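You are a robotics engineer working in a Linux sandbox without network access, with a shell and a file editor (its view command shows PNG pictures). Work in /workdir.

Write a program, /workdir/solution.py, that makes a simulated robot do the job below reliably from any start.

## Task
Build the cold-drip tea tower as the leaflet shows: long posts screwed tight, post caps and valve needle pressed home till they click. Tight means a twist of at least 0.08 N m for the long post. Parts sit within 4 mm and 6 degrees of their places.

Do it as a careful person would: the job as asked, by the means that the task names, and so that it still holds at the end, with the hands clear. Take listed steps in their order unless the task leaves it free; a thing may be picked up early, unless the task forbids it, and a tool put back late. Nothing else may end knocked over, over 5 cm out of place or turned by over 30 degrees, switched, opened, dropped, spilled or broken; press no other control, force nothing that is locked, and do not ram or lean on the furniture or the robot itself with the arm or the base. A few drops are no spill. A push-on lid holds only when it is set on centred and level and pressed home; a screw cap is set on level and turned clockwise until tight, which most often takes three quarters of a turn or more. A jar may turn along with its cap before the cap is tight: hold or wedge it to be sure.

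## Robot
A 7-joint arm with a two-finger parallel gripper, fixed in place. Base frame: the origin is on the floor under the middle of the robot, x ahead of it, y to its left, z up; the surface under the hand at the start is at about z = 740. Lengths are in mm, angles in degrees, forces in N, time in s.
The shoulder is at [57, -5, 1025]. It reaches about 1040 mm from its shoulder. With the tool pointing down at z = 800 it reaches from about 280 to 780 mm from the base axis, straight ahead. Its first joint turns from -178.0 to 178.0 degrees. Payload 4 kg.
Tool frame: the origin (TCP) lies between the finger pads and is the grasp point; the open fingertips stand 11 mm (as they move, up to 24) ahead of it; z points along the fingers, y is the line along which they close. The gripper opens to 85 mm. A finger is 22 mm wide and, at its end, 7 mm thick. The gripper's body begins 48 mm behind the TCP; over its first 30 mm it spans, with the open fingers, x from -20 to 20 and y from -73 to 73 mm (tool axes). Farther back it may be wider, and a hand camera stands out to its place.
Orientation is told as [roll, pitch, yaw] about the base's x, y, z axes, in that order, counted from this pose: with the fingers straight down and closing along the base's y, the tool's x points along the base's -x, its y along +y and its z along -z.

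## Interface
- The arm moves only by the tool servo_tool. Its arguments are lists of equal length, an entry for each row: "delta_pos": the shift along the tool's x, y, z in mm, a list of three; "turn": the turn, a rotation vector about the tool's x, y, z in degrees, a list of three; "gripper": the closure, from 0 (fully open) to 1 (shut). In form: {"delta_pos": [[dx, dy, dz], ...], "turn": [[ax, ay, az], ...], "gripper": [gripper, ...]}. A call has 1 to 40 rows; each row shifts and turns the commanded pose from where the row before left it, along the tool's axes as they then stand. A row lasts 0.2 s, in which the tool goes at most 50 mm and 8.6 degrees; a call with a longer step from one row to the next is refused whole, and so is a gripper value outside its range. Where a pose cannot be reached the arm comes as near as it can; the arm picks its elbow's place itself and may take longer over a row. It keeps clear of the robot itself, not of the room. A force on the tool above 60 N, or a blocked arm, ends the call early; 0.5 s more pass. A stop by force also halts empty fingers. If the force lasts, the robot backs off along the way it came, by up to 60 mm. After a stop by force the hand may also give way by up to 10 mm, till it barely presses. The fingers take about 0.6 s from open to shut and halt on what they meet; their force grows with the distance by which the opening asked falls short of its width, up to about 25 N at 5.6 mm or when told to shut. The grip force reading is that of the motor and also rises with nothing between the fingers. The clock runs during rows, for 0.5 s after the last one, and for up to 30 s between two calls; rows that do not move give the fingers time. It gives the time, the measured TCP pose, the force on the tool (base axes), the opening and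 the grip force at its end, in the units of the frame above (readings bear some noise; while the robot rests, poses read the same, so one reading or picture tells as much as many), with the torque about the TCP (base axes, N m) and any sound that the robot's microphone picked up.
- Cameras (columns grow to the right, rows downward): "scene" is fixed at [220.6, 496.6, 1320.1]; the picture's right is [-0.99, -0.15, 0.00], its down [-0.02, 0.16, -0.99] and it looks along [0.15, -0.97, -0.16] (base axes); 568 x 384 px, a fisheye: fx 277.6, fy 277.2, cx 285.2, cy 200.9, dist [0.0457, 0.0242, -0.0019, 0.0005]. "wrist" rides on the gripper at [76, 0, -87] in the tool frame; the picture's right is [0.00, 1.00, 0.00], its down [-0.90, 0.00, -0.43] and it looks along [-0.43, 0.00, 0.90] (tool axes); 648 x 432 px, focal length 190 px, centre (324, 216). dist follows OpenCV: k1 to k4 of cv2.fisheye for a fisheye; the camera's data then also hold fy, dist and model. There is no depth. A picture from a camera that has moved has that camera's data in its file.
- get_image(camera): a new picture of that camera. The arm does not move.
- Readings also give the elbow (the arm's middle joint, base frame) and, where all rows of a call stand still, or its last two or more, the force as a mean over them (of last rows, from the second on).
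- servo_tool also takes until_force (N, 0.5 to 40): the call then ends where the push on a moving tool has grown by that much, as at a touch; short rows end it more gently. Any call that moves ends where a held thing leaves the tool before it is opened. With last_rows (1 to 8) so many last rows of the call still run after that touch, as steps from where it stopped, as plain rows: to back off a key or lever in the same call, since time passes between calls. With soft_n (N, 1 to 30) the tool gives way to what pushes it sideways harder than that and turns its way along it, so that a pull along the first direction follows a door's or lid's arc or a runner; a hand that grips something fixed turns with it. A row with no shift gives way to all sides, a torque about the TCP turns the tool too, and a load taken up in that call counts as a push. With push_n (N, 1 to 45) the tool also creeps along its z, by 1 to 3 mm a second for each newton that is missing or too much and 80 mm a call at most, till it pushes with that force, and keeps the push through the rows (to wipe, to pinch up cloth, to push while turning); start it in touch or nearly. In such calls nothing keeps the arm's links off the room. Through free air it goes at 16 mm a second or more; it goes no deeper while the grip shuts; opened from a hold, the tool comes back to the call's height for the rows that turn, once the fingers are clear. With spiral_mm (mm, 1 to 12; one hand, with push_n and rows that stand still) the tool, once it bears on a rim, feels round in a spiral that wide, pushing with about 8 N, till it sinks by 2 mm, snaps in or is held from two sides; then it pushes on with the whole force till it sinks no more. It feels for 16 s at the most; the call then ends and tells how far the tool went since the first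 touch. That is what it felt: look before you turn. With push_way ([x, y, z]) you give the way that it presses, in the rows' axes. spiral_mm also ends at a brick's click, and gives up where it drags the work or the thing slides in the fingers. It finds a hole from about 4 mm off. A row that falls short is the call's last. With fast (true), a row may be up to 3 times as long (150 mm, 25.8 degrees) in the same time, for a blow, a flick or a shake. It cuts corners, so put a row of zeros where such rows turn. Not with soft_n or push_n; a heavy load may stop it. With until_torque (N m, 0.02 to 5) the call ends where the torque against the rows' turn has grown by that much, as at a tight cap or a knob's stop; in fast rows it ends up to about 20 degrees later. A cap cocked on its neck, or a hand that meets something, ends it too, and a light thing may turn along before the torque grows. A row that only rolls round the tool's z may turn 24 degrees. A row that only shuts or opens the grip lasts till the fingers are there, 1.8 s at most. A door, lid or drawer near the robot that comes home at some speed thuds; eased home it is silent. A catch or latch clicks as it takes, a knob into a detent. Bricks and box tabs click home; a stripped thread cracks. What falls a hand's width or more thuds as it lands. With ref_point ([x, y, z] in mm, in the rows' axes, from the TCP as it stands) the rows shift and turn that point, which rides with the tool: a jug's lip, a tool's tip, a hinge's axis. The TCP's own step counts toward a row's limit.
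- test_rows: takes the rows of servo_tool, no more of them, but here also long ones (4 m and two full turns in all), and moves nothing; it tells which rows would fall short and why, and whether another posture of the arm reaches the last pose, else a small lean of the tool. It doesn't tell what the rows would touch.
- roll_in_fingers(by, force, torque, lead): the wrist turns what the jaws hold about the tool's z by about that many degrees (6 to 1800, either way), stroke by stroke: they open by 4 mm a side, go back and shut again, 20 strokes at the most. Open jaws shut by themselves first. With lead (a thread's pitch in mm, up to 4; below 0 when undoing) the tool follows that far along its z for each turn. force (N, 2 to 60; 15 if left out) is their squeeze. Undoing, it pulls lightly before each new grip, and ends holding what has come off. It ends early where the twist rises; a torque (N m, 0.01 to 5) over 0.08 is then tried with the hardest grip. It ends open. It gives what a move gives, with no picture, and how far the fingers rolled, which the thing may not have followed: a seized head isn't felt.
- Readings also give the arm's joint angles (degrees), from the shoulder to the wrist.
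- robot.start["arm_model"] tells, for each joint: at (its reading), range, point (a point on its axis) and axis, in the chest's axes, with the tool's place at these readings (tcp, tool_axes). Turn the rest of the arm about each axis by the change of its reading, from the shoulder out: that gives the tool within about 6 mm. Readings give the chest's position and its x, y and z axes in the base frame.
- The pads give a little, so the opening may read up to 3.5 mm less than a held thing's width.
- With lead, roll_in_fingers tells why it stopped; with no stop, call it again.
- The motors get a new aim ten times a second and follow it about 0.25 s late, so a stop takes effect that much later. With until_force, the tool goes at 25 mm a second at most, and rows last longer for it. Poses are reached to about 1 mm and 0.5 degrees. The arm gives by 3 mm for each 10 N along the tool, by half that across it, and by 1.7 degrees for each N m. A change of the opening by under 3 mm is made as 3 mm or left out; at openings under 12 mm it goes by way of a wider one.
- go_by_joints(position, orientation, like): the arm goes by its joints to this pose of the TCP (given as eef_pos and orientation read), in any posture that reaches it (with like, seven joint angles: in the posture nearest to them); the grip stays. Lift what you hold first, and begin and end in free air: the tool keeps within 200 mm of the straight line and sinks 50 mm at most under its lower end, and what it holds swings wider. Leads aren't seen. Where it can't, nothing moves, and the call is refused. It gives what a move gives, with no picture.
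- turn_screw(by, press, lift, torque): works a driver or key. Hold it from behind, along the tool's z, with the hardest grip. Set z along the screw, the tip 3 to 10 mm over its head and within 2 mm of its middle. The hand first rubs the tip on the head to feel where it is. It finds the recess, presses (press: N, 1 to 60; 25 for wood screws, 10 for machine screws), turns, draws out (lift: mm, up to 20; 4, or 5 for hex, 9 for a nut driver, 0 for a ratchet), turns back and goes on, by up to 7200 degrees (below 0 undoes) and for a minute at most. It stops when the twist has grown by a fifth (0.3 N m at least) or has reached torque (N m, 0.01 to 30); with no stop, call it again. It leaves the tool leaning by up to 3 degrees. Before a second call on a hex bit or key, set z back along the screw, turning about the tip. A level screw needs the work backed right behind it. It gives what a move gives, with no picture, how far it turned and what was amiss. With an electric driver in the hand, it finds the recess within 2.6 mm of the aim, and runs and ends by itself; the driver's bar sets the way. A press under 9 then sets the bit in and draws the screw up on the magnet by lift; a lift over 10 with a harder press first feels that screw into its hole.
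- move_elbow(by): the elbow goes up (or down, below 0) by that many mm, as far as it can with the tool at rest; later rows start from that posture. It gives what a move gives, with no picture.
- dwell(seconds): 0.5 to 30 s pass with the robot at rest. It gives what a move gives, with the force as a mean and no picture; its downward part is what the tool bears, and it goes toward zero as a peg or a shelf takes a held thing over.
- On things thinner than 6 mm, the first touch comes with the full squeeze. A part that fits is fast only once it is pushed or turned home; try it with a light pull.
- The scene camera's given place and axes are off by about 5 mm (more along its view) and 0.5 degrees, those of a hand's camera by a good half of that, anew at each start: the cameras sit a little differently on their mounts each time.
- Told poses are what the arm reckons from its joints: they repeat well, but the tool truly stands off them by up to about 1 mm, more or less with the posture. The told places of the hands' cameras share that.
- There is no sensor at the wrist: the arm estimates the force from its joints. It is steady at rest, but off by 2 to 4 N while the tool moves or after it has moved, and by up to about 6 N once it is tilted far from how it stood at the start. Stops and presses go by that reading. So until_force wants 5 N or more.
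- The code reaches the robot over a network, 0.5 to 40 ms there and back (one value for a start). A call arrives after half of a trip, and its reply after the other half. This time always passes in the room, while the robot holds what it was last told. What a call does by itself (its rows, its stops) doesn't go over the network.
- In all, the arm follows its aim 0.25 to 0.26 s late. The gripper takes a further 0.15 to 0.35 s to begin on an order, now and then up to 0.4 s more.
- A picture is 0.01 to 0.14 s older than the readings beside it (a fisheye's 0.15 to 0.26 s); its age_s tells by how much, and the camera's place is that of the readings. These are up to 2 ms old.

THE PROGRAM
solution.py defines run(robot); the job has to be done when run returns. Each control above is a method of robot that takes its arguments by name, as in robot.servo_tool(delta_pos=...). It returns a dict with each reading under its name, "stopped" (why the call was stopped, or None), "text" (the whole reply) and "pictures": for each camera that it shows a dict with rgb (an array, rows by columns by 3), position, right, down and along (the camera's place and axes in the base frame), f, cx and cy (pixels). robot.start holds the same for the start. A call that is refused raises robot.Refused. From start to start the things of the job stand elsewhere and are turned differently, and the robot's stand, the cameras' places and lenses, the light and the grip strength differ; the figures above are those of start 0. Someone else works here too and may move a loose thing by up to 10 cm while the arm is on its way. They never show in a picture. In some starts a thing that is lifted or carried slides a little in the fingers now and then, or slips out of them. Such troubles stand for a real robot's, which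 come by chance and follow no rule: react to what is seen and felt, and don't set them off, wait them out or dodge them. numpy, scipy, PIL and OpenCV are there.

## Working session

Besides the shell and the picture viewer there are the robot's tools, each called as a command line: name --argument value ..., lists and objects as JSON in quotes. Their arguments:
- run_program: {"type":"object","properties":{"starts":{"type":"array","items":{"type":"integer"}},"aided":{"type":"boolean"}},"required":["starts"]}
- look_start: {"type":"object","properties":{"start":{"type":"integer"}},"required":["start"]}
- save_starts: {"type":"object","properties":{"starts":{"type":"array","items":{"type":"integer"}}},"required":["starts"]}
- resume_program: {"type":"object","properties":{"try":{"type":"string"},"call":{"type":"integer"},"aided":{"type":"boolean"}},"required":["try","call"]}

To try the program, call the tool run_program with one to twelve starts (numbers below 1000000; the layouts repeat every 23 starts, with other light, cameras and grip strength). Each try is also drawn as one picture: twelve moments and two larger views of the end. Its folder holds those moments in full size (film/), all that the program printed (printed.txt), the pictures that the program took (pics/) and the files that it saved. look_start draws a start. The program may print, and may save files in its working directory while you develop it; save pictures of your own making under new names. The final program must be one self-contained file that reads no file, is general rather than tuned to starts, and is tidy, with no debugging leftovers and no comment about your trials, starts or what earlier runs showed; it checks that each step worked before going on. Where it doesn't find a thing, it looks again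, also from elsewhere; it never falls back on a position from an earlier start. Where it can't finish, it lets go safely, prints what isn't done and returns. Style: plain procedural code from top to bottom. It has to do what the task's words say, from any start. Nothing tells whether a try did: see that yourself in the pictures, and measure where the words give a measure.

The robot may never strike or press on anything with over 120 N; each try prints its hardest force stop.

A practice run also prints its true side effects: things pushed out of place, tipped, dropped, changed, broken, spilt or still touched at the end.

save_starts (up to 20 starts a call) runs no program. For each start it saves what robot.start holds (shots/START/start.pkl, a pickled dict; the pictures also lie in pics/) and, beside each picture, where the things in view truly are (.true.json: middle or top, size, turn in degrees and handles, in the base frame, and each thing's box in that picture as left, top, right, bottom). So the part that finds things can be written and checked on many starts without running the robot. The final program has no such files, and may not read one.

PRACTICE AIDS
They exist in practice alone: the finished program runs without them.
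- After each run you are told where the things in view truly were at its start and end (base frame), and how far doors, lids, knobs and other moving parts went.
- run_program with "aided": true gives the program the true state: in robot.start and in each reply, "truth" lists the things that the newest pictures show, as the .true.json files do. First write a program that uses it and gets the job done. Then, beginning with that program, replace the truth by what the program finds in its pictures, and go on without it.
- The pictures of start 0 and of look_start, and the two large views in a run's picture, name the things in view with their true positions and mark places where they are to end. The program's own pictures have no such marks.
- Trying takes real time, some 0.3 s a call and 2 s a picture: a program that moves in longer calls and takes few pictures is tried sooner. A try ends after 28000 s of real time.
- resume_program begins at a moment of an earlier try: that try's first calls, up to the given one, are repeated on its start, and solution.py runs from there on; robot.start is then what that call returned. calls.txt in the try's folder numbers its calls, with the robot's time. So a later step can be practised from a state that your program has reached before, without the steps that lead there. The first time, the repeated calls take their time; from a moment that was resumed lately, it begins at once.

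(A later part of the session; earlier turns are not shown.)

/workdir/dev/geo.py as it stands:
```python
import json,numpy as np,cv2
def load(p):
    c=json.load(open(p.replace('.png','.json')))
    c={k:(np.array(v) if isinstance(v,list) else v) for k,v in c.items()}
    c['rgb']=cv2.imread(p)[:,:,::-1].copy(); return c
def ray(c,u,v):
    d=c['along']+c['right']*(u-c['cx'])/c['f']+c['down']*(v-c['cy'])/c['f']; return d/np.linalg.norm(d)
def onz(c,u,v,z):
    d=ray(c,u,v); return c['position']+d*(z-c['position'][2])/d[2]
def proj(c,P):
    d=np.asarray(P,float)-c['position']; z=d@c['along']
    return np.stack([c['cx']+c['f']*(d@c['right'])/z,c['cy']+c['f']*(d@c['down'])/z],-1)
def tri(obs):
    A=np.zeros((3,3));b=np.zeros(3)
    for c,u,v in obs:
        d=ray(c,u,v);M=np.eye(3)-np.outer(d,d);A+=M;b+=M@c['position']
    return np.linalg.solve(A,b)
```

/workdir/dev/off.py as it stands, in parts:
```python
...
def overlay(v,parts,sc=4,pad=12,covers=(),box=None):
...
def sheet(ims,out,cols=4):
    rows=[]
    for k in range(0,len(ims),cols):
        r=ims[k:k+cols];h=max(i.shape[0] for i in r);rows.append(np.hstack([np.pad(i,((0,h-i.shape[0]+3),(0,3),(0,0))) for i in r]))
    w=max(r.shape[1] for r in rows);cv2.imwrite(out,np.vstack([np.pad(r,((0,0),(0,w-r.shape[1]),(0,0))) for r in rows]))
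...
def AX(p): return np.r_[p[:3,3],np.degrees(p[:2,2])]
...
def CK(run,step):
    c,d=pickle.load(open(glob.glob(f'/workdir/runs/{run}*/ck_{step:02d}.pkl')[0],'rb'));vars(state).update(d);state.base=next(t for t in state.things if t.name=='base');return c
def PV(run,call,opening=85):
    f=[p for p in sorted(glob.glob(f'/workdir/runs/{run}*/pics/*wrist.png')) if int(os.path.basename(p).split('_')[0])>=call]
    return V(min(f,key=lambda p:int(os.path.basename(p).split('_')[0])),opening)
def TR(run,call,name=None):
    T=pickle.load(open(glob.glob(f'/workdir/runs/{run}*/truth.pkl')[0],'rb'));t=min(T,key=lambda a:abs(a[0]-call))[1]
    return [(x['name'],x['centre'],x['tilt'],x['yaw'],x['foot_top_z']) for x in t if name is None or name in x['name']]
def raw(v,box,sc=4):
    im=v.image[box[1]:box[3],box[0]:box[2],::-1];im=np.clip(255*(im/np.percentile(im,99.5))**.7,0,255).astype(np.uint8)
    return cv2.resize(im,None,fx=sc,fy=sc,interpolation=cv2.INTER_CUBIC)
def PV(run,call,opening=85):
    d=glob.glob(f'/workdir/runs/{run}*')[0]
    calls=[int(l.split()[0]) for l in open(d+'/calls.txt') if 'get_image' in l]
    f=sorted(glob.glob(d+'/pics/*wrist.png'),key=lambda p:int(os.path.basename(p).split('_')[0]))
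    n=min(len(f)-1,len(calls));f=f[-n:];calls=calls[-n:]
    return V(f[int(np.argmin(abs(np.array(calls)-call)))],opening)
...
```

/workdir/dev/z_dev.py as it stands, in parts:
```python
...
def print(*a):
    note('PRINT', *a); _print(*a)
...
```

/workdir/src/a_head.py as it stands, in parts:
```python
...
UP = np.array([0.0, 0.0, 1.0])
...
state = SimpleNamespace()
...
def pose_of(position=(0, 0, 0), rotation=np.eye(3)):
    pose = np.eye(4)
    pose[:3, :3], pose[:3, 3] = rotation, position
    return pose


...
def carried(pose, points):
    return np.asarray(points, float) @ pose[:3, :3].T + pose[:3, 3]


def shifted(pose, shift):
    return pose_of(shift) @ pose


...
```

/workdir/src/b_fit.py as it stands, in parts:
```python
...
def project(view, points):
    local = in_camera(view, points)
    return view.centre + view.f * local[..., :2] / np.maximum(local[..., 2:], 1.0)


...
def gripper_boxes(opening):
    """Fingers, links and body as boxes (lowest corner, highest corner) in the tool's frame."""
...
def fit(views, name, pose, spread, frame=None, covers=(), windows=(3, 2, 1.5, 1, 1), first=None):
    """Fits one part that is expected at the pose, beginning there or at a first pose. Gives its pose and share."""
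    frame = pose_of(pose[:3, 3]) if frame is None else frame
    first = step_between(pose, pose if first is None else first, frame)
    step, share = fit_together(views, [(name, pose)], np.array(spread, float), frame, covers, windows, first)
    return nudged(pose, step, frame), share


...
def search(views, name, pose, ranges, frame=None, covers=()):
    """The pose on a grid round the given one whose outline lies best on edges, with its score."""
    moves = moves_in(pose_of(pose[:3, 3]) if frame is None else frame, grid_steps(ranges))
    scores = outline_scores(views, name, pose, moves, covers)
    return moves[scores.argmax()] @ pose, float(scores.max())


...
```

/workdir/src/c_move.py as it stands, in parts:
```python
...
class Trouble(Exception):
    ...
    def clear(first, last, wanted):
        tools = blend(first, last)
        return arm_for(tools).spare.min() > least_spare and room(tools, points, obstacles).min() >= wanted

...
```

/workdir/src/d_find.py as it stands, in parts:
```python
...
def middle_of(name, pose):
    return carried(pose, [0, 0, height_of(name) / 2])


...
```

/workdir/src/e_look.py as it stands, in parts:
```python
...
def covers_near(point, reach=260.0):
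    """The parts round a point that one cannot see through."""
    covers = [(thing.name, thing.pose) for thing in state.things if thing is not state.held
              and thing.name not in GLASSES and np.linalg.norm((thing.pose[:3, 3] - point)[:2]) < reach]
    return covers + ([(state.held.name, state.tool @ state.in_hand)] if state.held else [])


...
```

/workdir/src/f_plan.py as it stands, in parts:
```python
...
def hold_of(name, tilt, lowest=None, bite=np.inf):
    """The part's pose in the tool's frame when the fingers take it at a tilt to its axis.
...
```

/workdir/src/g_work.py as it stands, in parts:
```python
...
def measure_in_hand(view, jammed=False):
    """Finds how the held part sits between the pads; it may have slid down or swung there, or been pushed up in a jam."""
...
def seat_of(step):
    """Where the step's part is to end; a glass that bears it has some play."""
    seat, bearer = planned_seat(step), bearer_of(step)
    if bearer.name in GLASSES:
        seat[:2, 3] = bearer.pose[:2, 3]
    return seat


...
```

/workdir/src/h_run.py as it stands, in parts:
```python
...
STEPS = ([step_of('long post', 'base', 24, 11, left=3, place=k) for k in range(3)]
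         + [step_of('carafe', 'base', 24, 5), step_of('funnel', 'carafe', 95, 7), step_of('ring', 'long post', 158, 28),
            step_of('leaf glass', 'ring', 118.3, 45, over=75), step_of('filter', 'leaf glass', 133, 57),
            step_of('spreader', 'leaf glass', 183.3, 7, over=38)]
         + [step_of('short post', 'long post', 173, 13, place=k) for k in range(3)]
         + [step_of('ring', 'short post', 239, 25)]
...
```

```bash
cd /workdir && sed -n 14,140p src/f_plan.py
```

```text
def hold_of(name, tilt, lowest=None, bite=np.inf):
    """The part's pose in the tool's frame when the fingers take it at a tilt to its axis.

    The fingertips come down to the lowest height over its foot and go past its axis by no more than the bite.
    """
    slant = min(abs(tilt), 180 - abs(tilt))
    sine, cosine = np.sin(np.radians(slant)), np.cos(np.radians(slant))
    past = min(min(0.25 * slant, 7) * cosine + 5 * (slant >= 70), bite - 11 * cosine)
    tips = [np.sign(tilt) * past, 0, (GRIPS[name][0] if lowest is None else lowest) + 11 * sine]
    return np.linalg.inv(pose_of(tips, DOWN @ turn_by([0, tilt, 0])) @ pose_of(-finger_reach(GRIPS[name][1]) * UP))


@cache
def holds_of(name, fallen):
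    """The ways to hold a part, each with its tilt and with a cost that tells how poor a grip it is.

    A ring is taken by its wall between two holes. A fallen part may be taken anywhere along its width.
    """
    if name == 'ring':
        return [(hold_of(name, tilt) @ standing(0, 0, 0, side) @ standing(0, RING_WALL, 0, aside), 0, 0.5 * abs(tilt) + 0.1 * abs(aside))
                for tilt in (0, 12, -12) for aside in (0, 30, -30) for side in (0, 180)]
    if not fallen:
        return [(hold_of(name, side * tilt), tilt, 0) for tilt in (0, 10, 20, 32, 45, 56) for side in (1, -1)[:1 + (tilt > 0)]]
    width, reach = GRIPS[name][1], finger_reach(GRIPS[name][1])
    band = np.concatenate([np.arange(piece.z0, piece.z1, 0.5) for piece in SHAPES[name] if abs(piece.r0 + piece.r1 - width) < 0.8])
    holds = []
    for tilt in (0, 15, 30, 45, 56, 66, 78, 90, 104, 114, 124, 135, 150, 165, 180):
        top = height_of(name) - 2 - 22 * np.sin(np.radians(tilt))
        for lowest in (GRIPS[name][0], *np.arange(top, band[0] - 10, -max(6, len(band) / 10))):
            for bite, side in itertools.product({np.inf, width / 2 - 1.5 if width < 20 else np.inf}, (1, -1)):
                hold = hold_of(name, side * tilt, lowest, bite)
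                x, _, z = carried(hold, np.outer(band, UP)).T
                touched = band[(abs(x) < 11) & (z < reach) & (z > reach - 38)]
                if len(touched) >= 9 and (tilt <= 90 or lowest != GRIPS[name][0]):
                    lever = abs(touched.mean() - shape_points(name)[:, 2].mean())
                    holds.append((hold, tilt, max(0, 10 - len(touched) / 2) + 0.08 * lever))
    return holds


def rough_holds(pose):
    """A cap is about as high as wide, so it can be shifted in any grip round its middle."""
    middle = middle_of('cap', pose)
    tools = [pose_of(middle, facing(middle, turn, tilt)) @ pose_of([aside, 0, 7 - 0.15 * abs(tilt) - finger_reach(19)])
             for turn in range(-135, 136, 15) for tilt, aside in ((0, 0), (0, 4), (0, -4), (15, 0), (-15, 0), (30, 0), (-30, 0))]
    holds = [np.linalg.inv(tool) @ pose for tool in tools]
    return [(hold, 180 - lean_of(hold), 6) for hold in holds]


def best_stance(name, pose, hold, opening, rise, things, ample=20.0, margin=0.5):
    """The turn about the part's axis at which the hand has most room and reach, all the way up by the rise.

    Gives a merit, which is about 20 with ample room and minus infinity where no turn will do, and the turn.
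    """
    spins = np.arange(0, 360, 120 if name == 'ring' else 5)
    tools = np.array([pose @ standing(0, 0, 0, spin) @ np.linalg.inv(hold) for spin in spins])
    turns = arm_for(tools).joints[:, 6]
    leans = np.array([180 - lean_of(tool) for tool in tools])
    merit = np.where((abs(turns) <= 150 - 0.2 * leans) & (leans < MOST_LEAN) & (abs(tools[:, 2, 1]) < 0.3), 20.0, -np.inf)
    points, closed = hand_points(opening), hand_points(GRIPS[name][1])
    itself = SimpleNamespace(name=name, pose=pose)
    bearers = [thing for thing in things if distance_to(thing, carried(pose, shape_points(name))).min() < 1.5]
    others = [thing for thing in things if not any(thing is bearer for bearer in bearers)]
    for lift in np.linspace(0, rise, 5):
        left = np.flatnonzero(merit > -np.inf)
        if not len(left):
            return -np.inf, 0
        lifted = pose_of([0, 0, lift]) @ tools[left]
        spare, free = arm_for(lifted).spare, room(lifted, points, others, ample)
        close = bearers + [itself] if lift > 0 or margin > 0 else bearers
        fits = (spare > 0) & (free > margin + 2) & (room(lifted, points, close, 1.0) > margin)
        if lift == 0:
            fits &= room(lifted, closed, bearers, 1.0) > margin
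        merit[left] = np.where(fits, np.minimum(merit[left], np.minimum(20 * free / ample, 11 + 0.4 * spare)), -np.inf)
    merit -= 0.025 * abs(turns - LIKED_TURNS[state.setbacks]) + 60 * abs(tools[:, 2, 1])
    return merit.max(), spins[merit.argmax()]


def top_of(name, pose):
    return carried(pose, shape_points(name))[:, 2].max()


def rise_over(name, pose, hold):
    """How far the hand must go up from its grip for the fingertips to stand well over the part and its neighbours."""
    tips = carried(pose, np.linalg.inv(hold)[:3, 3])[2] - 26
    return max(top_of(name, pose) + 15, safe_height()) - tips


def plan_take(name, pose, hold, things):
    best = SimpleNamespace(merit=-np.inf)
    for play, cost, enough in ((18, 0, 99), (9, 4, 12), (4.5, 9, -99)):
        if best.merit < enough:
            opening, rise = min(85, GRIPS[name][1] + play), rise_over(name, pose, hold)
            merit, spin = best_stance(name, pose, hold, opening, rise, things)
            if merit - cost > best.merit:
                best = SimpleNamespace(merit=merit - cost, hold=hold, spin=spin, opening=opening, rise=rise)
    return best


def plan_leave(name, pose, hold, over, things, margin=0.5):
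    return best_stance(name, pose, hold, GRIPS[name][1] + 8, max(over, rise_over(name, pose, hold)), things, 8.0, margin)


def plan_carry(name, pose, seat, over, things, takes=None):
    """The best grip that suits both the part's place and its seat, or None; takes keeps what is known of the place."""
    best, takes = SimpleNamespace(merit=-np.inf), {} if takes is None else takes
    holds = holds_of(name, lean_of(pose) > 15) + (rough_holds(pose) if name == 'cap' and abs(lean_of(seat) - lean_of(pose)) < 12 < lean_of(pose) else [])
    leans = [max(abs(tilt - lean_of(pose)), abs(tilt - lean_of(seat))) for _, tilt, _ in holds]
    for cost, k in sorted((0.45 * lean + holds[k][2], k) for k, lean in enumerate(leans) if lean < MOST_LEAN):
        if best.merit > 16 - cost:
            break
        if k not in takes:
            takes[k] = plan_take(name, pose, holds[k][0], things)
        if takes[k].merit - cost > best.merit:
            free = min(takes[k].merit, plan_leave(name, seat, holds[k][0], over, things)[0])
            if free - cost > best.merit:
                best = SimpleNamespace(**{**vars(takes[k]), 'room': free, 'merit': free - cost})
    return best if best.merit > -np.inf else None
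```

```bash
cd /workdir && cat > dev/q.py <<'EOF'
exec(open('/workdir/dev/off.py').read())
ims=[]
run='063_start161';CK(run,17)
hold=hold_of('needle',0)
for c in (585,589,591,603,605):
    print(c,TR(run,c,'needle'))
    v=PV(run,c,8);print(v.tool[:3,3])
    p=v.tool@hold
    q=project(v,carried(p,[[0,0,40]]))[0].astype(int);box=[q[0]-40,q[1]-60,q[0]+40,q[1]+70]
    ims.append(raw(v,box,3.5))
    for s in (0,24): ims.append(overlay(v,[('needle',p@pose_of([0,0,-s]))],3.5,box=box))
sheet(ims[3:],'v/n1.png',6)
EOF
python dev/q.py
```

```text
585 []
[416.79 376.44 865.51]
589 []
[416.58 376.72 905.63]
591 []
[ 523.94  -44.23 1202.81]
603 []
[ 521.7   -44.63 1207.01]
605 []
[ 520.87  -44.17 1213.83]
```

View /workdir/v/n1.png

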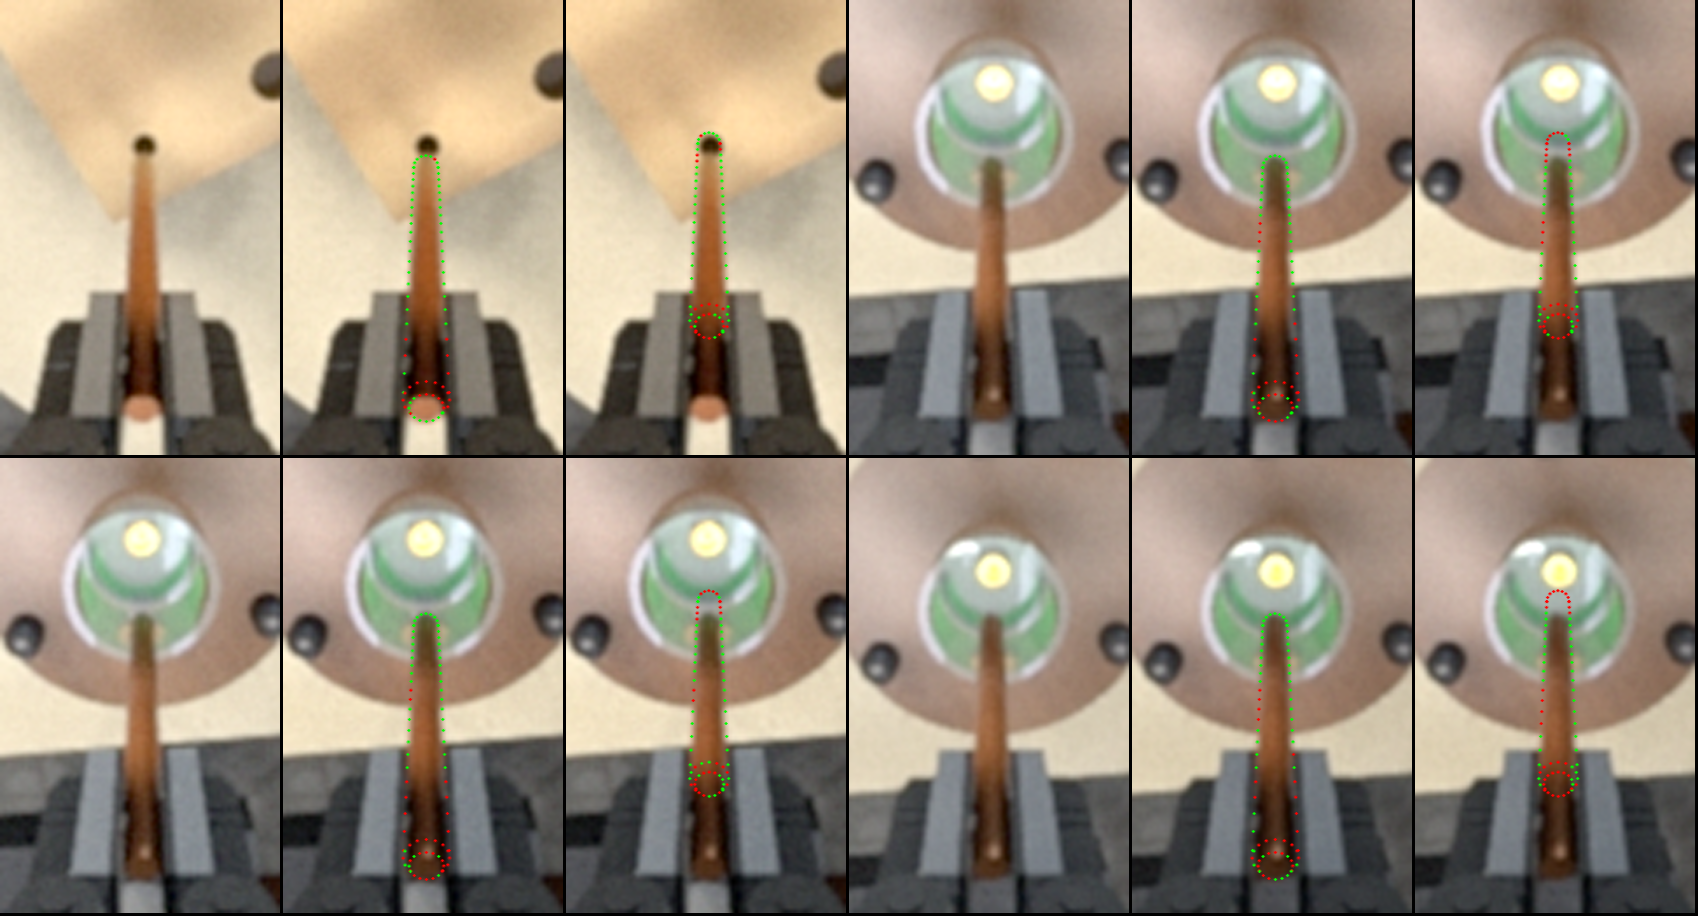

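```bash
cd /workdir && cat > dev/q2.py <<'EOF'
import glob,re,numpy as np
for d in sorted(glob.glob('runs/0[56][0-9]_*/log.txt')):
    run=d.split('/')[1]
    if run[:3] in('062',) or run[:3]<'053': continue
    L=open(d).read().split('\n');step=''
    for i,l in enumerate(L):
        if 'STEP' in l: step=l.split('STEP')[1]
        m=re.search(r'held \[(.*?)\] ([\d.]+) free \[(.*?)\] ([\d.]+)',l)
        if m and 'SLID' in L[i+1]:
            f=np.array(m[3].split(),float)
            if abs(f[2])>3 or abs(f[4])>3:
                nxt=next((x for x in L[i:i+25] if 'short' in x and 'post' not in x),'')
                print(run,l.split()[0],step.ljust(16),m[2],m[4],'slide %.1f swing %.1f'%(f[2],f[4]),'| short',nxt.split('short')[-1].split()[:1])
EOF
python dev/q2.py
```

```text
058_start127 [408]  12 ring         0.37 0.95 slide 4.4 swing -0.1 | short ['0.41']
058_start139 [76]  0 long post     0.44 0.59 slide 9.6 swing -0.7 | short ['5.3']
058_start139 [154]  0 long post     0.43 0.56 slide -8.1 swing -2.5 | short []
058_start139 [155]  0 long post     0.56 0.68 slide -3.2 swing -4.1 | short []
058_start140 [612]  18 ice grid     0.33 0.81 slide 3.9 swing -0.0 | short ['0.1']
058_start142 [150]  2 long post     0.38 0.58 slide -0.9 swing 3.9 | short ['2.0']
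058_start143 [53]  0 long post     0.59 0.8 slide 12.2 swing -0.1 | short ['3.41']
058_start143 [77]  1 long post     0.72 0.86 slide 13.1 swing -0.3 | short ['3.16']
058_start143 [352]  10 short post   0.37 0.86 slide 10.9 swing -0.7 | short ['0.41']
061_start139 [169]  0 long post     0.57 0.75 slide 9.3 swing -0.2 | short ['3.21']
061_start139 [235]  2 long post     0.19 0.35 slide -11.7 swing -0.2 | short ['6.14']
061_start139 [688]  17 needle       0.41 0.68 slide 12.1 swing 0.1 | short ['3.98']
061_start147 [249]  6 leaf glass    0.63 0.7 slide 3.5 swing -0.1 | short ['-0.57']
061_start151 [588]  18 ice grid     0.49 0.81 slide 5.6 swing -0.6 | short []
061_start154 [411]  13 cap          0.22 0.67 slide -3.1 swing -1.9 | short ['4.65']
061_start154 [465]  15 cap          0.4 0.71 slide -2.0 swing -4.5 | short ['3.42']
063_start161 [125]  2 long post     0.66 0.89 slide 13.0 swing 0.2 | short ['3.03']
063_start161 [589]  17 needle       0.7 0.79 slide 23.6 swing -0.1 | short ['-4.4']
063_start161 [591]  17 needle       0.52 0.64 slide 4.0 swing 0.4 | short ['-4.4']
063_start161 [603]  17 needle       0.61 0.74 slide 5.4 swing -4.0 | short ['-5.37']
063_start164 [319]  9 short post    0.23 0.51 slide 22.2 swing -1.1 | short ['0.18']
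063_start164 [371]  11 short post   0.35 0.78 slide 8.1 swing -0.6 | short ['0.46']
063_start164 [514]  16 water glass  0.38 0.58 slide 19.7 swing -0.1 | short []
063_start166 [349]  10 short post   0.47 0.6 slide -4.2 swing 2.2 | short ['8.48']
063_start166 [710]  17 needle       0.67 0.76 slide 8.6 swing -1.2 | short []
```

```bash
cd /workdir && sed -n 1,160p src/b_fit.py
```

```text
# ---------------------------------------------------------------- outlines in pictures

SLOPE_STEPS = 64  # gradients are kept as small whole numbers, with so many steps to the picture's noise


def view_of(picture, tool, opening):
    """A picture with its gradients and its camera's pose."""
    axes = np.stack([picture['right'], picture['down'], picture['along']], 1)
    told = pose_of(picture['position'], Rotation.from_matrix(axes).as_matrix())
    linear = cv2.GaussianBlur(picture['rgb'].astype(np.float32) ** 2 / 255, (0, 0), 0.6)
    light = cv2.GaussianBlur(linear, (0, 0), 8.0) + 15
    slope = [cv2.Scharr(linear, cv2.CV_32F, *axis) / 32 / light for axis in ((1, 0), (0, 1))]
    slope = [2.2 * s - 1.2 * s.mean(2, keepdims=True) for s in slope]  # hue tells more than shading does
    noise = max(float(np.median(np.linalg.norm(slope[0][:230], axis=2))), 0.014)
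    slope = [np.clip(s * SLOPE_STEPS / noise, -25000, 25000).round().astype(np.int16) for s in slope]
    view = SimpleNamespace(told=told, told_f=picture['f'], centre=np.array([picture['cx'], picture['cy']]) - 0.5,
                           image=picture['rgb'], slope=slope, tool=tool, opening=opening, masks={})
    correct_camera(view)
    return view


def correct_camera(view):
    view.camera = view.told @ pose_of(state.mount[:3], turn_by(state.mount[3:6]))
    view.f = view.told_f * (1 + state.mount[6] / 100)


def in_camera(view, points):
    return (points - view.camera[:3, 3]) @ view.camera[:3, :3]


def project(view, points):
    local = in_camera(view, points)
    return view.centre + view.f * local[..., :2] / np.maximum(local[..., 2:], 1.0)


def sample(image, pixels, how=cv2.INTER_LINEAR):
    grid = pixels.reshape(-1, pixels.shape[-2], 2).astype(np.float32)
    return cv2.remap(image, grid, None, how).reshape(pixels.shape[:-1] + image.shape[2:])


def behind_shape(points, eye, shape, pose, margin):
    """Which points a shape, grown by the margin, hides from the eye."""
    inverse = np.linalg.inv(pose)
    start = carried(inverse, points)
    way = carried(inverse, eye) - start + 1e-9
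    hidden = np.zeros(len(points), bool)
    for piece in shape:
        if not piece.r0:
            continue
        ends = (np.array([[piece.z0 - margin], [piece.z1 + margin]]) - start[:, 2]) / way[:, 2]
        first, last = np.clip(np.sort(ends, 0), 0, 1)
        side = start[:, :2] - piece.at
        nearest = np.clip(-(side * way[:, :2]).sum(1) / (way[:, :2] ** 2).sum(1), first, last)
        along = np.stack([nearest, first, last])
        radii = np.linalg.norm(side + along[..., None] * way[:, :2], axis=2)
        outside = np.interp(start[:, 2] + along * way[:, 2], [piece.z0, piece.z1], [piece.r0, piece.r1])
        hidden |= (last > first) & (radii < outside + margin).any(0) & (radii.max(0) > piece.bore - margin)
    return hidden


def gripper_boxes(opening):
    """Fingers, links and body as boxes (lowest corner, highest corner) in the tool's frame."""
    half, tip = opening / 2, finger_reach(opening)
    right = [((-11.5, half, tip - 38), (11.5, half + 8, tip + 0.5)),
             ((-9, half + 7, tip - 40), (9, half + 15, tip - 6)),
             ((-19, max(half - 6, 5), tip - 56), (19, half + 32, tip - 37)),
             ((-20, max(half / 2 - 4, 5), -60), (20, min(half + 50, 73), tip - 54)),
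             ((-20, 20, -95), (20, 66 + half / 6, -48))]
    left = [((lo[0], -hi[1], lo[2]), (hi[0], -lo[1], hi[2])) for lo, hi in right]
    return np.array(right + left + [((-20, -40, -100), (20, 40, -47)), ((-38, -38, -145), (38, 38, -99))], float)


def behind_gripper(view, points):
    inverse = np.linalg.inv(view.tool)
    start = carried(inverse, points)[:, None, None]
    way = carried(inverse, view.camera[:3, 3]) - start + 1e-9
    ends = (gripper_boxes(view.opening) - start) / way
    return (np.maximum(ends.min(2).max(2), 0) < np.minimum(ends.max(2).min(2), 1)).any(1)


def in_sight(view, points, covers=(), border=4):
    """Which points lie in the picture, hidden neither by the gripper nor by the covering (name, pose) pairs."""
    pixels = project(view, points)
    size = np.array(view.image.shape[1::-1])
    seen = (pixels > border).all(1) & (pixels < size - border).all(1) & (in_camera(view, points)[:, 2] > 20)
    seen &= ~behind_gripper(view, points)
    for name, pose in covers:
        seen &= ~behind_shape(points, view.camera[:3, 3], SHAPES[name], pose, 0.7)
    return seen


def outline(view, name, pose, covers=(), spacing=2.0):
    """The visible points of a part's rims and flanks, the outline's normals in the picture, and the points whose
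    motion they show. For a slim piece these lie on its axis, since its width tells nothing sure of its distance."""
    shape = SHAPES[name]
    eye = carried(np.linalg.inv(pose), view.camera[:3, 3])
    gap = spacing * np.linalg.norm(eye - [0, 0, shape[-1].z1 / 2]) / view.f
    middles, spokes, ways, rims = [], [], [], set()
    for piece in shape:
        for z, radius in ((piece.z0, piece.r0 or piece.bore), (piece.z1, piece.r1), (piece.z1, piece.bore)):
            if radius:
                rims.add((*piece.at, z, radius))
        if piece.r0 and piece.z1 - piece.z0 > 5:
            z = np.arange(piece.z0 + gap / 2, piece.z1, gap * (3 if piece.z1 - piece.z0 > 5 * piece.r0 else 1))
            flare = (piece.r1 - piece.r0) / (piece.z1 - piece.z0)
            side = eye[:2] - piece.at
            cosine = (piece.r0 + flare * (eye[2] - piece.z0)) / np.linalg.norm(side)
            if abs(cosine) < 0.98:
                for angle in np.arctan2(side[1], side[0]) + np.array([-1, 1]) * np.arccos(cosine):
                    out = np.array([np.cos(angle), np.sin(angle), 0])
                    middles.append(np.c_[np.tile(piece.at, (len(z), 1)), z])
                    spokes.append((piece.r0 + flare * (z[:, None] - piece.z0)) * out)
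                    ways.append(np.tile(flare * out + UP, (len(z), 1)))
    for x, y, z, radius in sorted(rims):
        angle = np.linspace(0, 2 * np.pi, int(np.clip(2 * np.pi * radius / gap, 16, 160)), endpoint=False)
        middles.append(np.tile([x, y, z], (len(angle), 1)))
        spokes.append(radius * np.c_[np.cos(angle), np.sin(angle), 0 * angle])
        ways.append(np.cross(UP, spokes[-1]))
    middles, spokes, ways = map(np.concatenate, (middles, spokes, ways))
    points = carried(pose, middles + spokes)
    movers = carried(pose, middles + spokes * (np.linalg.norm(spokes, axis=1, keepdims=True) > 10))
    seen = in_sight(view, points, covers)
    on_bore = np.isclose(np.linalg.norm(spokes, axis=1), shape[-1].bore)
    if name not in GLASSES:
        seen &= ~behind_shape(points, view.camera[:3, 3], shape, pose, -0.15) | on_bore & (name == 'funnel' and eye[2] > 40)
    if name in RACKED and pose[2, 2] > 0.9 and pose[2, 3] < RACK_FLOOR + 8:
        seen &= points[:, 2] > RACK_TOP
    if name in ('cap', 'lid', 'spreader'):  # rounded rims show only in the silhouette
        seen &= on_bore | ~behind_shape(2 * points - view.camera[:3, 3], view.camera[:3, 3], shape, pose, -0.3)
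    along = unit(project(view, points + 0.1 * unit(ways) @ pose[:3, :3].T) - project(view, points))[seen]
    return points[seen], np.stack([along[:, 1], -along[:, 0]], 1), movers[seen]


def edge_strength(view, pixels, normals, how=cv2.INTER_LINEAR):
    """The change of colour across the normals, in units of the picture's noise."""
    across = sum(sample(view.slope[k], pixels, how) * normals[..., k:k + 1] for k in (0, 1))
    return np.sqrt((across ** 2).sum(-1)) / SLOPE_STEPS


def nearest_edges(view, points, normals, window):
    """How far each outline point lies from the picture's edge along its normal, and that edge's weight."""
    offsets = np.arange(-window - 0.5, window + 0.51, 0.5)
    pixels = project(view, points)[:, None] + offsets[:, None] * normals[:, None]
    strength = edge_strength(view, pixels, normals[:, None], cv2.INTER_CUBIC)
    before, here, after = strength[:, :-2], strength[:, 1:-1], strength[:, 2:]
    merit = ((here >= before) & (here > after)) * np.sqrt(here) * np.exp(-0.5 * (offsets[1:-1] / window) ** 2)
    pick = np.arange(len(points)), merit.argmax(1)
    before, here, after = before[pick], here[pick], after[pick]
    distance = offsets[1:-1][pick[1]] + 0.25 * (after - before) / np.maximum(2 * here - before - after, 1e-6)
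    weight = (merit[pick] > 0) * np.clip((here - 1.5) / 4.0, 0, 1)
    return np.where(weight > 0, distance, 0.0), weight


def pixel_rates(view, points, normals, frame):
    """Pixels along the normals for each mm of shift and each degree of turn in the frame."""
    local = in_camera(view, points)
    rate = np.c_[normals, -(normals * local[:, :2]).sum(1) / local[:, 2]] * (view.f / local[:, 2:])
    rate = rate @ view.camera[:3, :3].T
    turning = np.radians(np.cross(points - frame[:3, 3], rate))
    return np.c_[rate @ frame[:3, :3], turning @ frame[:3, :3]]
```

```bash
cd /workdir && cat > dev/q.py <<'EOF'
exec(open('/workdir/dev/off.py').read())
import inspect
out=[]
note=lambda *a:out.append(a)
G=gripper_boxes
def bg(cut):
    def behind_gripper(view, points):
        inverse = np.linalg.inv(view.tool)
        start = carried(inverse, points)[:, None, None]
        way = carried(inverse, view.camera[:3, 3]) - start + 1e-9
        ends = (gripper_boxes(view.opening-cut) - start) / way
        return (np.maximum(ends.min(2).max(2), 0) < np.minimum(ends.max(2).min(2), 1)).any(1)
    return behind_gripper
which=sys.argv[1].split(',')
for d in sorted(glob.glob('/workdir/runs/06[13]_*'))+glob.glob('/workdir/runs/058_start143'):
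    run=d.split('/')[-1];t=open(d+'/log.txt').read();M={int(l.split()[0]):l for l in open(d+'/moves.txt')}
    for k in map(int,which):
        if f'STEP {k} ' not in t: continue
        s=t.split(f'STEP {k} ')[1].split('STEP')[0].split('slipped')[0]
        w=re.findall(r'way \[([^\]]*)\].*open ([\d.]+) tilt ([\d.]+)',s)
        if len(w)<1 or float(w[0][2])>0 or 'ASIDE' in s.split('way')[0]: continue
        cs=[int(c) for c in re.findall(r'\[(\d+)\]   held',s)][:2]
        CK(run,k);name=STEPS[k].name;row=[]
        for c in cs:
            op=float(re.search(r'\] ([\d.]+) (None|stop)',M[max(x for x in M if x<c)])[1])
            v=PV(run,c,op);state.tool,state.opening=v.tool,op
            for cut in (0,2.0):
                behind_gripper=bg(cut)
                state.held=SimpleNamespace(name=name,pose=np.eye(4));state.in_hand=hold_of(name,0);out.clear()
                measure_in_hand(v);a=out[0]
                row.append('%.2f %.2f %5.1f%s'%(a[2],a[5],a[4][2],'*' if len(out)>1 else ' '))
        print(run[4:],k,' | '.join(row),flush=True)
EOF
(python dev/q.py 17 > /tmp/a.txt &  python dev/q.py 0,9 > /tmp/b.txt; wait); cat /tmp/a.txt /tmp/b.txt
```

```text
start139 17 0.59 0.74  12.3* | 0.66 0.87  12.2* | 0.40 0.69  11.5* | 0.47 0.77  11.5*
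start145 17 0.77 0.74  -0.5  | 0.80 0.85  -0.5  | 0.78 0.78  -0.4  | 0.78 0.82  -0.5 
start146 17 0.82 0.83  -0.3  | 0.84 0.88  -0.3  | 0.75 0.75   0.5  | 0.74 0.75   0.5 
start147 17 0.77 0.83  -0.4* | 0.87 0.88  -0.4  | 0.67 0.67  -0.5  | 0.69 0.69  -0.4 
start149 17 0.79 0.79  -1.1  | 0.85 0.83  -1.1  | 0.76 0.75  -1.0  | 0.78 0.78  -1.0 
start150 17 0.68 0.70   0.2  | 0.81 0.80   0.2  | 0.65 0.64  -0.6  | 0.74 0.75  -0.0 
start151 17 0.57 0.72  23.9* | 0.75 0.79   0.7  | 0.58 0.79   2.3* | 0.65 0.88   2.2*
start152 17 0.82 0.82   0.4  | 0.87 0.87   0.4  | 0.79 0.79  -0.1  | 0.87 0.87  -0.1 
start153 17 0.68 0.74   1.5* | 0.85 0.85   1.5  | 0.51 0.62   1.3* | 0.62 0.72   1.3*
start154 17 0.70 0.70  -1.0  | 0.83 0.85  -1.1  | 0.62 0.73  -1.9* | 0.61 0.73  -2.1*
start161 17 0.71 0.79  21.5* | 0.85 0.85  -0.8  | 0.65 0.70  -0.9* | 0.77 0.83  -1.1*
start162 17 0.72 0.74  -0.9  | 0.92 0.90  -1.0  | 0.68 0.74  -0.9* | 0.75 0.81  -0.9*
start163 17 0.80 0.83   0.5  | 0.87 0.87   0.5  | 0.74 0.75   0.5  | 0.75 0.77   0.5 
start165 17 0.80 0.81   0.0  | 0.93 0.93   0.0  | 0.65 0.75   0.1* | 0.76 0.81   0.1 
start139 9 0.75 0.77  -0.9  | 0.83 0.86  -0.9  | 0.59 0.63  -1.0  | 0.65 0.71  -1.0 
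start145 0 0.81 0.83  -1.3  | 0.85 0.86  -1.3  | 0.80 0.82  -1.1  | 0.83 0.83  -1.1 
start145 9 0.83 0.83  -0.0  | 0.85 0.85  -0.0  | 0.66 0.68   0.2  | 0.71 0.73   0.1 
start146 9 0.77 0.80  -0.5  | 0.84 0.87  -0.6  | 0.83 0.83  -0.3  | 0.88 0.89  -0.3 
start147 9 0.83 0.84  -0.8  | 0.85 0.85  -0.8  | 0.84 0.85  -0.6  | 0.86 0.87  -0.6 
start148 9 0.82 0.83   1.0  | 0.88 0.85   1.0  | 0.71 0.71   1.2  | 0.72 0.74   1.2 
start149 0 0.90 0.87  -0.3  | 0.91 0.91  -0.3  | 0.85 0.87  -0.5  | 0.88 0.92  -0.5 
start149 9 0.75 0.77  -0.1  | 0.81 0.82  -0.1  | 0.78 0.79   0.0  | 0.84 0.86   0.0 
start150 0 0.84 0.86  -0.2  | 0.88 0.90  -0.2  | 0.69 0.73  -0.3  | 0.69 0.73  -0.3 
start150 9 0.71 0.72   0.2  | 0.77 0.77   0.2  | 0.70 0.72   0.2  | 0.75 0.77   0.2 
start151 0 0.86 0.87   0.1  | 0.92 0.94   0.1  | 0.84 0.82   0.8  | 0.88 0.87   0.8 
start151 9 0.83 0.82  -0.4  | 0.87 0.87  -0.4  | 0.63 0.62   0.0  | 0.67 0.65  -0.1 
start152 9 0.86 0.89   0.5  | 0.85 0.88   0.5  | 0.72 0.74   0.9  | 0.74 0.77   0.9 
start153 0 0.87 0.85  -0.5  | 0.89 0.90  -0.5  | 0.76 0.74  -0.5  | 0.80 0.80  -0.5 
start153 9 0.81 0.84  -0.5  | 0.88 0.88  -0.5  | 0.69 0.70  -0.4  | 0.76 0.76  -0.4 
start161 0 0.77 0.77  -0.1  | 0.77 0.82  -0.0* | 0.72 0.70   0.1  | 0.72 0.71   0.1 
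start161 9 0.71 0.71   1.3  | 0.71 0.71   1.3  | 0.59 0.66   2.0* | 0.60 0.67   1.9*
start162 9 0.66 0.69   0.5  | 0.71 0.72   0.5  | 0.65 0.67   0.2  | 0.69 0.72   0.2 
start163 0 0.87 0.84   0.0  | 0.88 0.86   0.1  | 0.72 0.72   1.6  | 0.73 0.73   1.6 
start163 9 0.84 0.83  -0.4  | 0.87 0.89  -0.3  | 0.73 0.74  -0.3  | 0.76 0.78  -0.3 
start164 0 0.76 0.76   0.0  | 0.80 0.80   0.0  | 0.66 0.67   0.0  | 0.70 0.71   0.0 
start164 9 0.19 0.49  23.1* | 0.16 0.48  23.1* | 0.28 0.43  24.7* | 0.26 0.44  24.6*
start165 9 0.85 0.88   0.3  | 0.91 0.92   0.3  | 0.77 0.77   0.3  | 0.78 0.79   0.3 
start166 0 0.72 0.69   1.1  | 0.80 0.75   1.1  | 0.78 0.78   1.3  | 0.83 0.81   1.3 
start166 9 0.76 0.78  -0.1  | 0.78 0.77  -0.1  | 0.63 0.64   0.0  | 0.64 0.64   0.1 
start143 0 0.61 0.80  12.6* | 0.61 0.81  12.6* | 0.59 0.76  12.7* | 0.57 0.76  12.7*
start143 9 0.76 0.76   0.1  | 0.83 0.83   0.1  | 0.61 0.60   0.3  | 0.62 0.62   0.3 
```

```bash
cd /workdir && cat > dev/q.py <<'EOF'
exec(open('/workdir/dev/off.py').read())
ims=[]
run='063_start161';CK(run,19);seat=seat_of(STEPS[19]);print(AX(seat),TR(run,821,'lid'),TR(run,821,'water'))
vs=[PV(run,821-k,85) for k in (6,4,2,0)]
covers=covers_near(middle_of('lid',seat),200)
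pose,share=fit(vs,'lid',shifted(seat,2*UP),[1,1,3,0,0,0],covers=covers,windows=(3,2,1.5,1,1));print(AX(pose),share)
p2,share=fit(vs,'lid',shifted(seat,2*UP),[1,1,3,5,5,0],covers=covers,windows=(3,2,1.5,1,1));print(AX(p2),share)
for v in vs:
    p=project(v,(seat[:3,3])[None])[0].astype(int);box=[p[0]-45,p[1]-45,p[0]+45,p[1]+45]
    ims+=[raw(v,box,4),overlay(v,[('lid',pose)],4,covers=covers,box=box)]
sheet(ims,'v/n1.png',4)
EOF
python dev/q.py
```

```text
[ 522.21  -43.99 1043.      0.      0.  ] [('wooden lid', [522.0, -44.0, 1052.0], 0, -140.0, [1043.0, 1060.0])] [('tall water glass', [522.0, -44.0, 1003.0], 0, 61.0, [956.0, 1050.0])]
[ 521.38  -44.19 1043.99   -0.     -0.  ] 0.5906548405739638
[ 521.76  -44.05 1044.1    -1.42   -0.53] 0.5992538296733728
```

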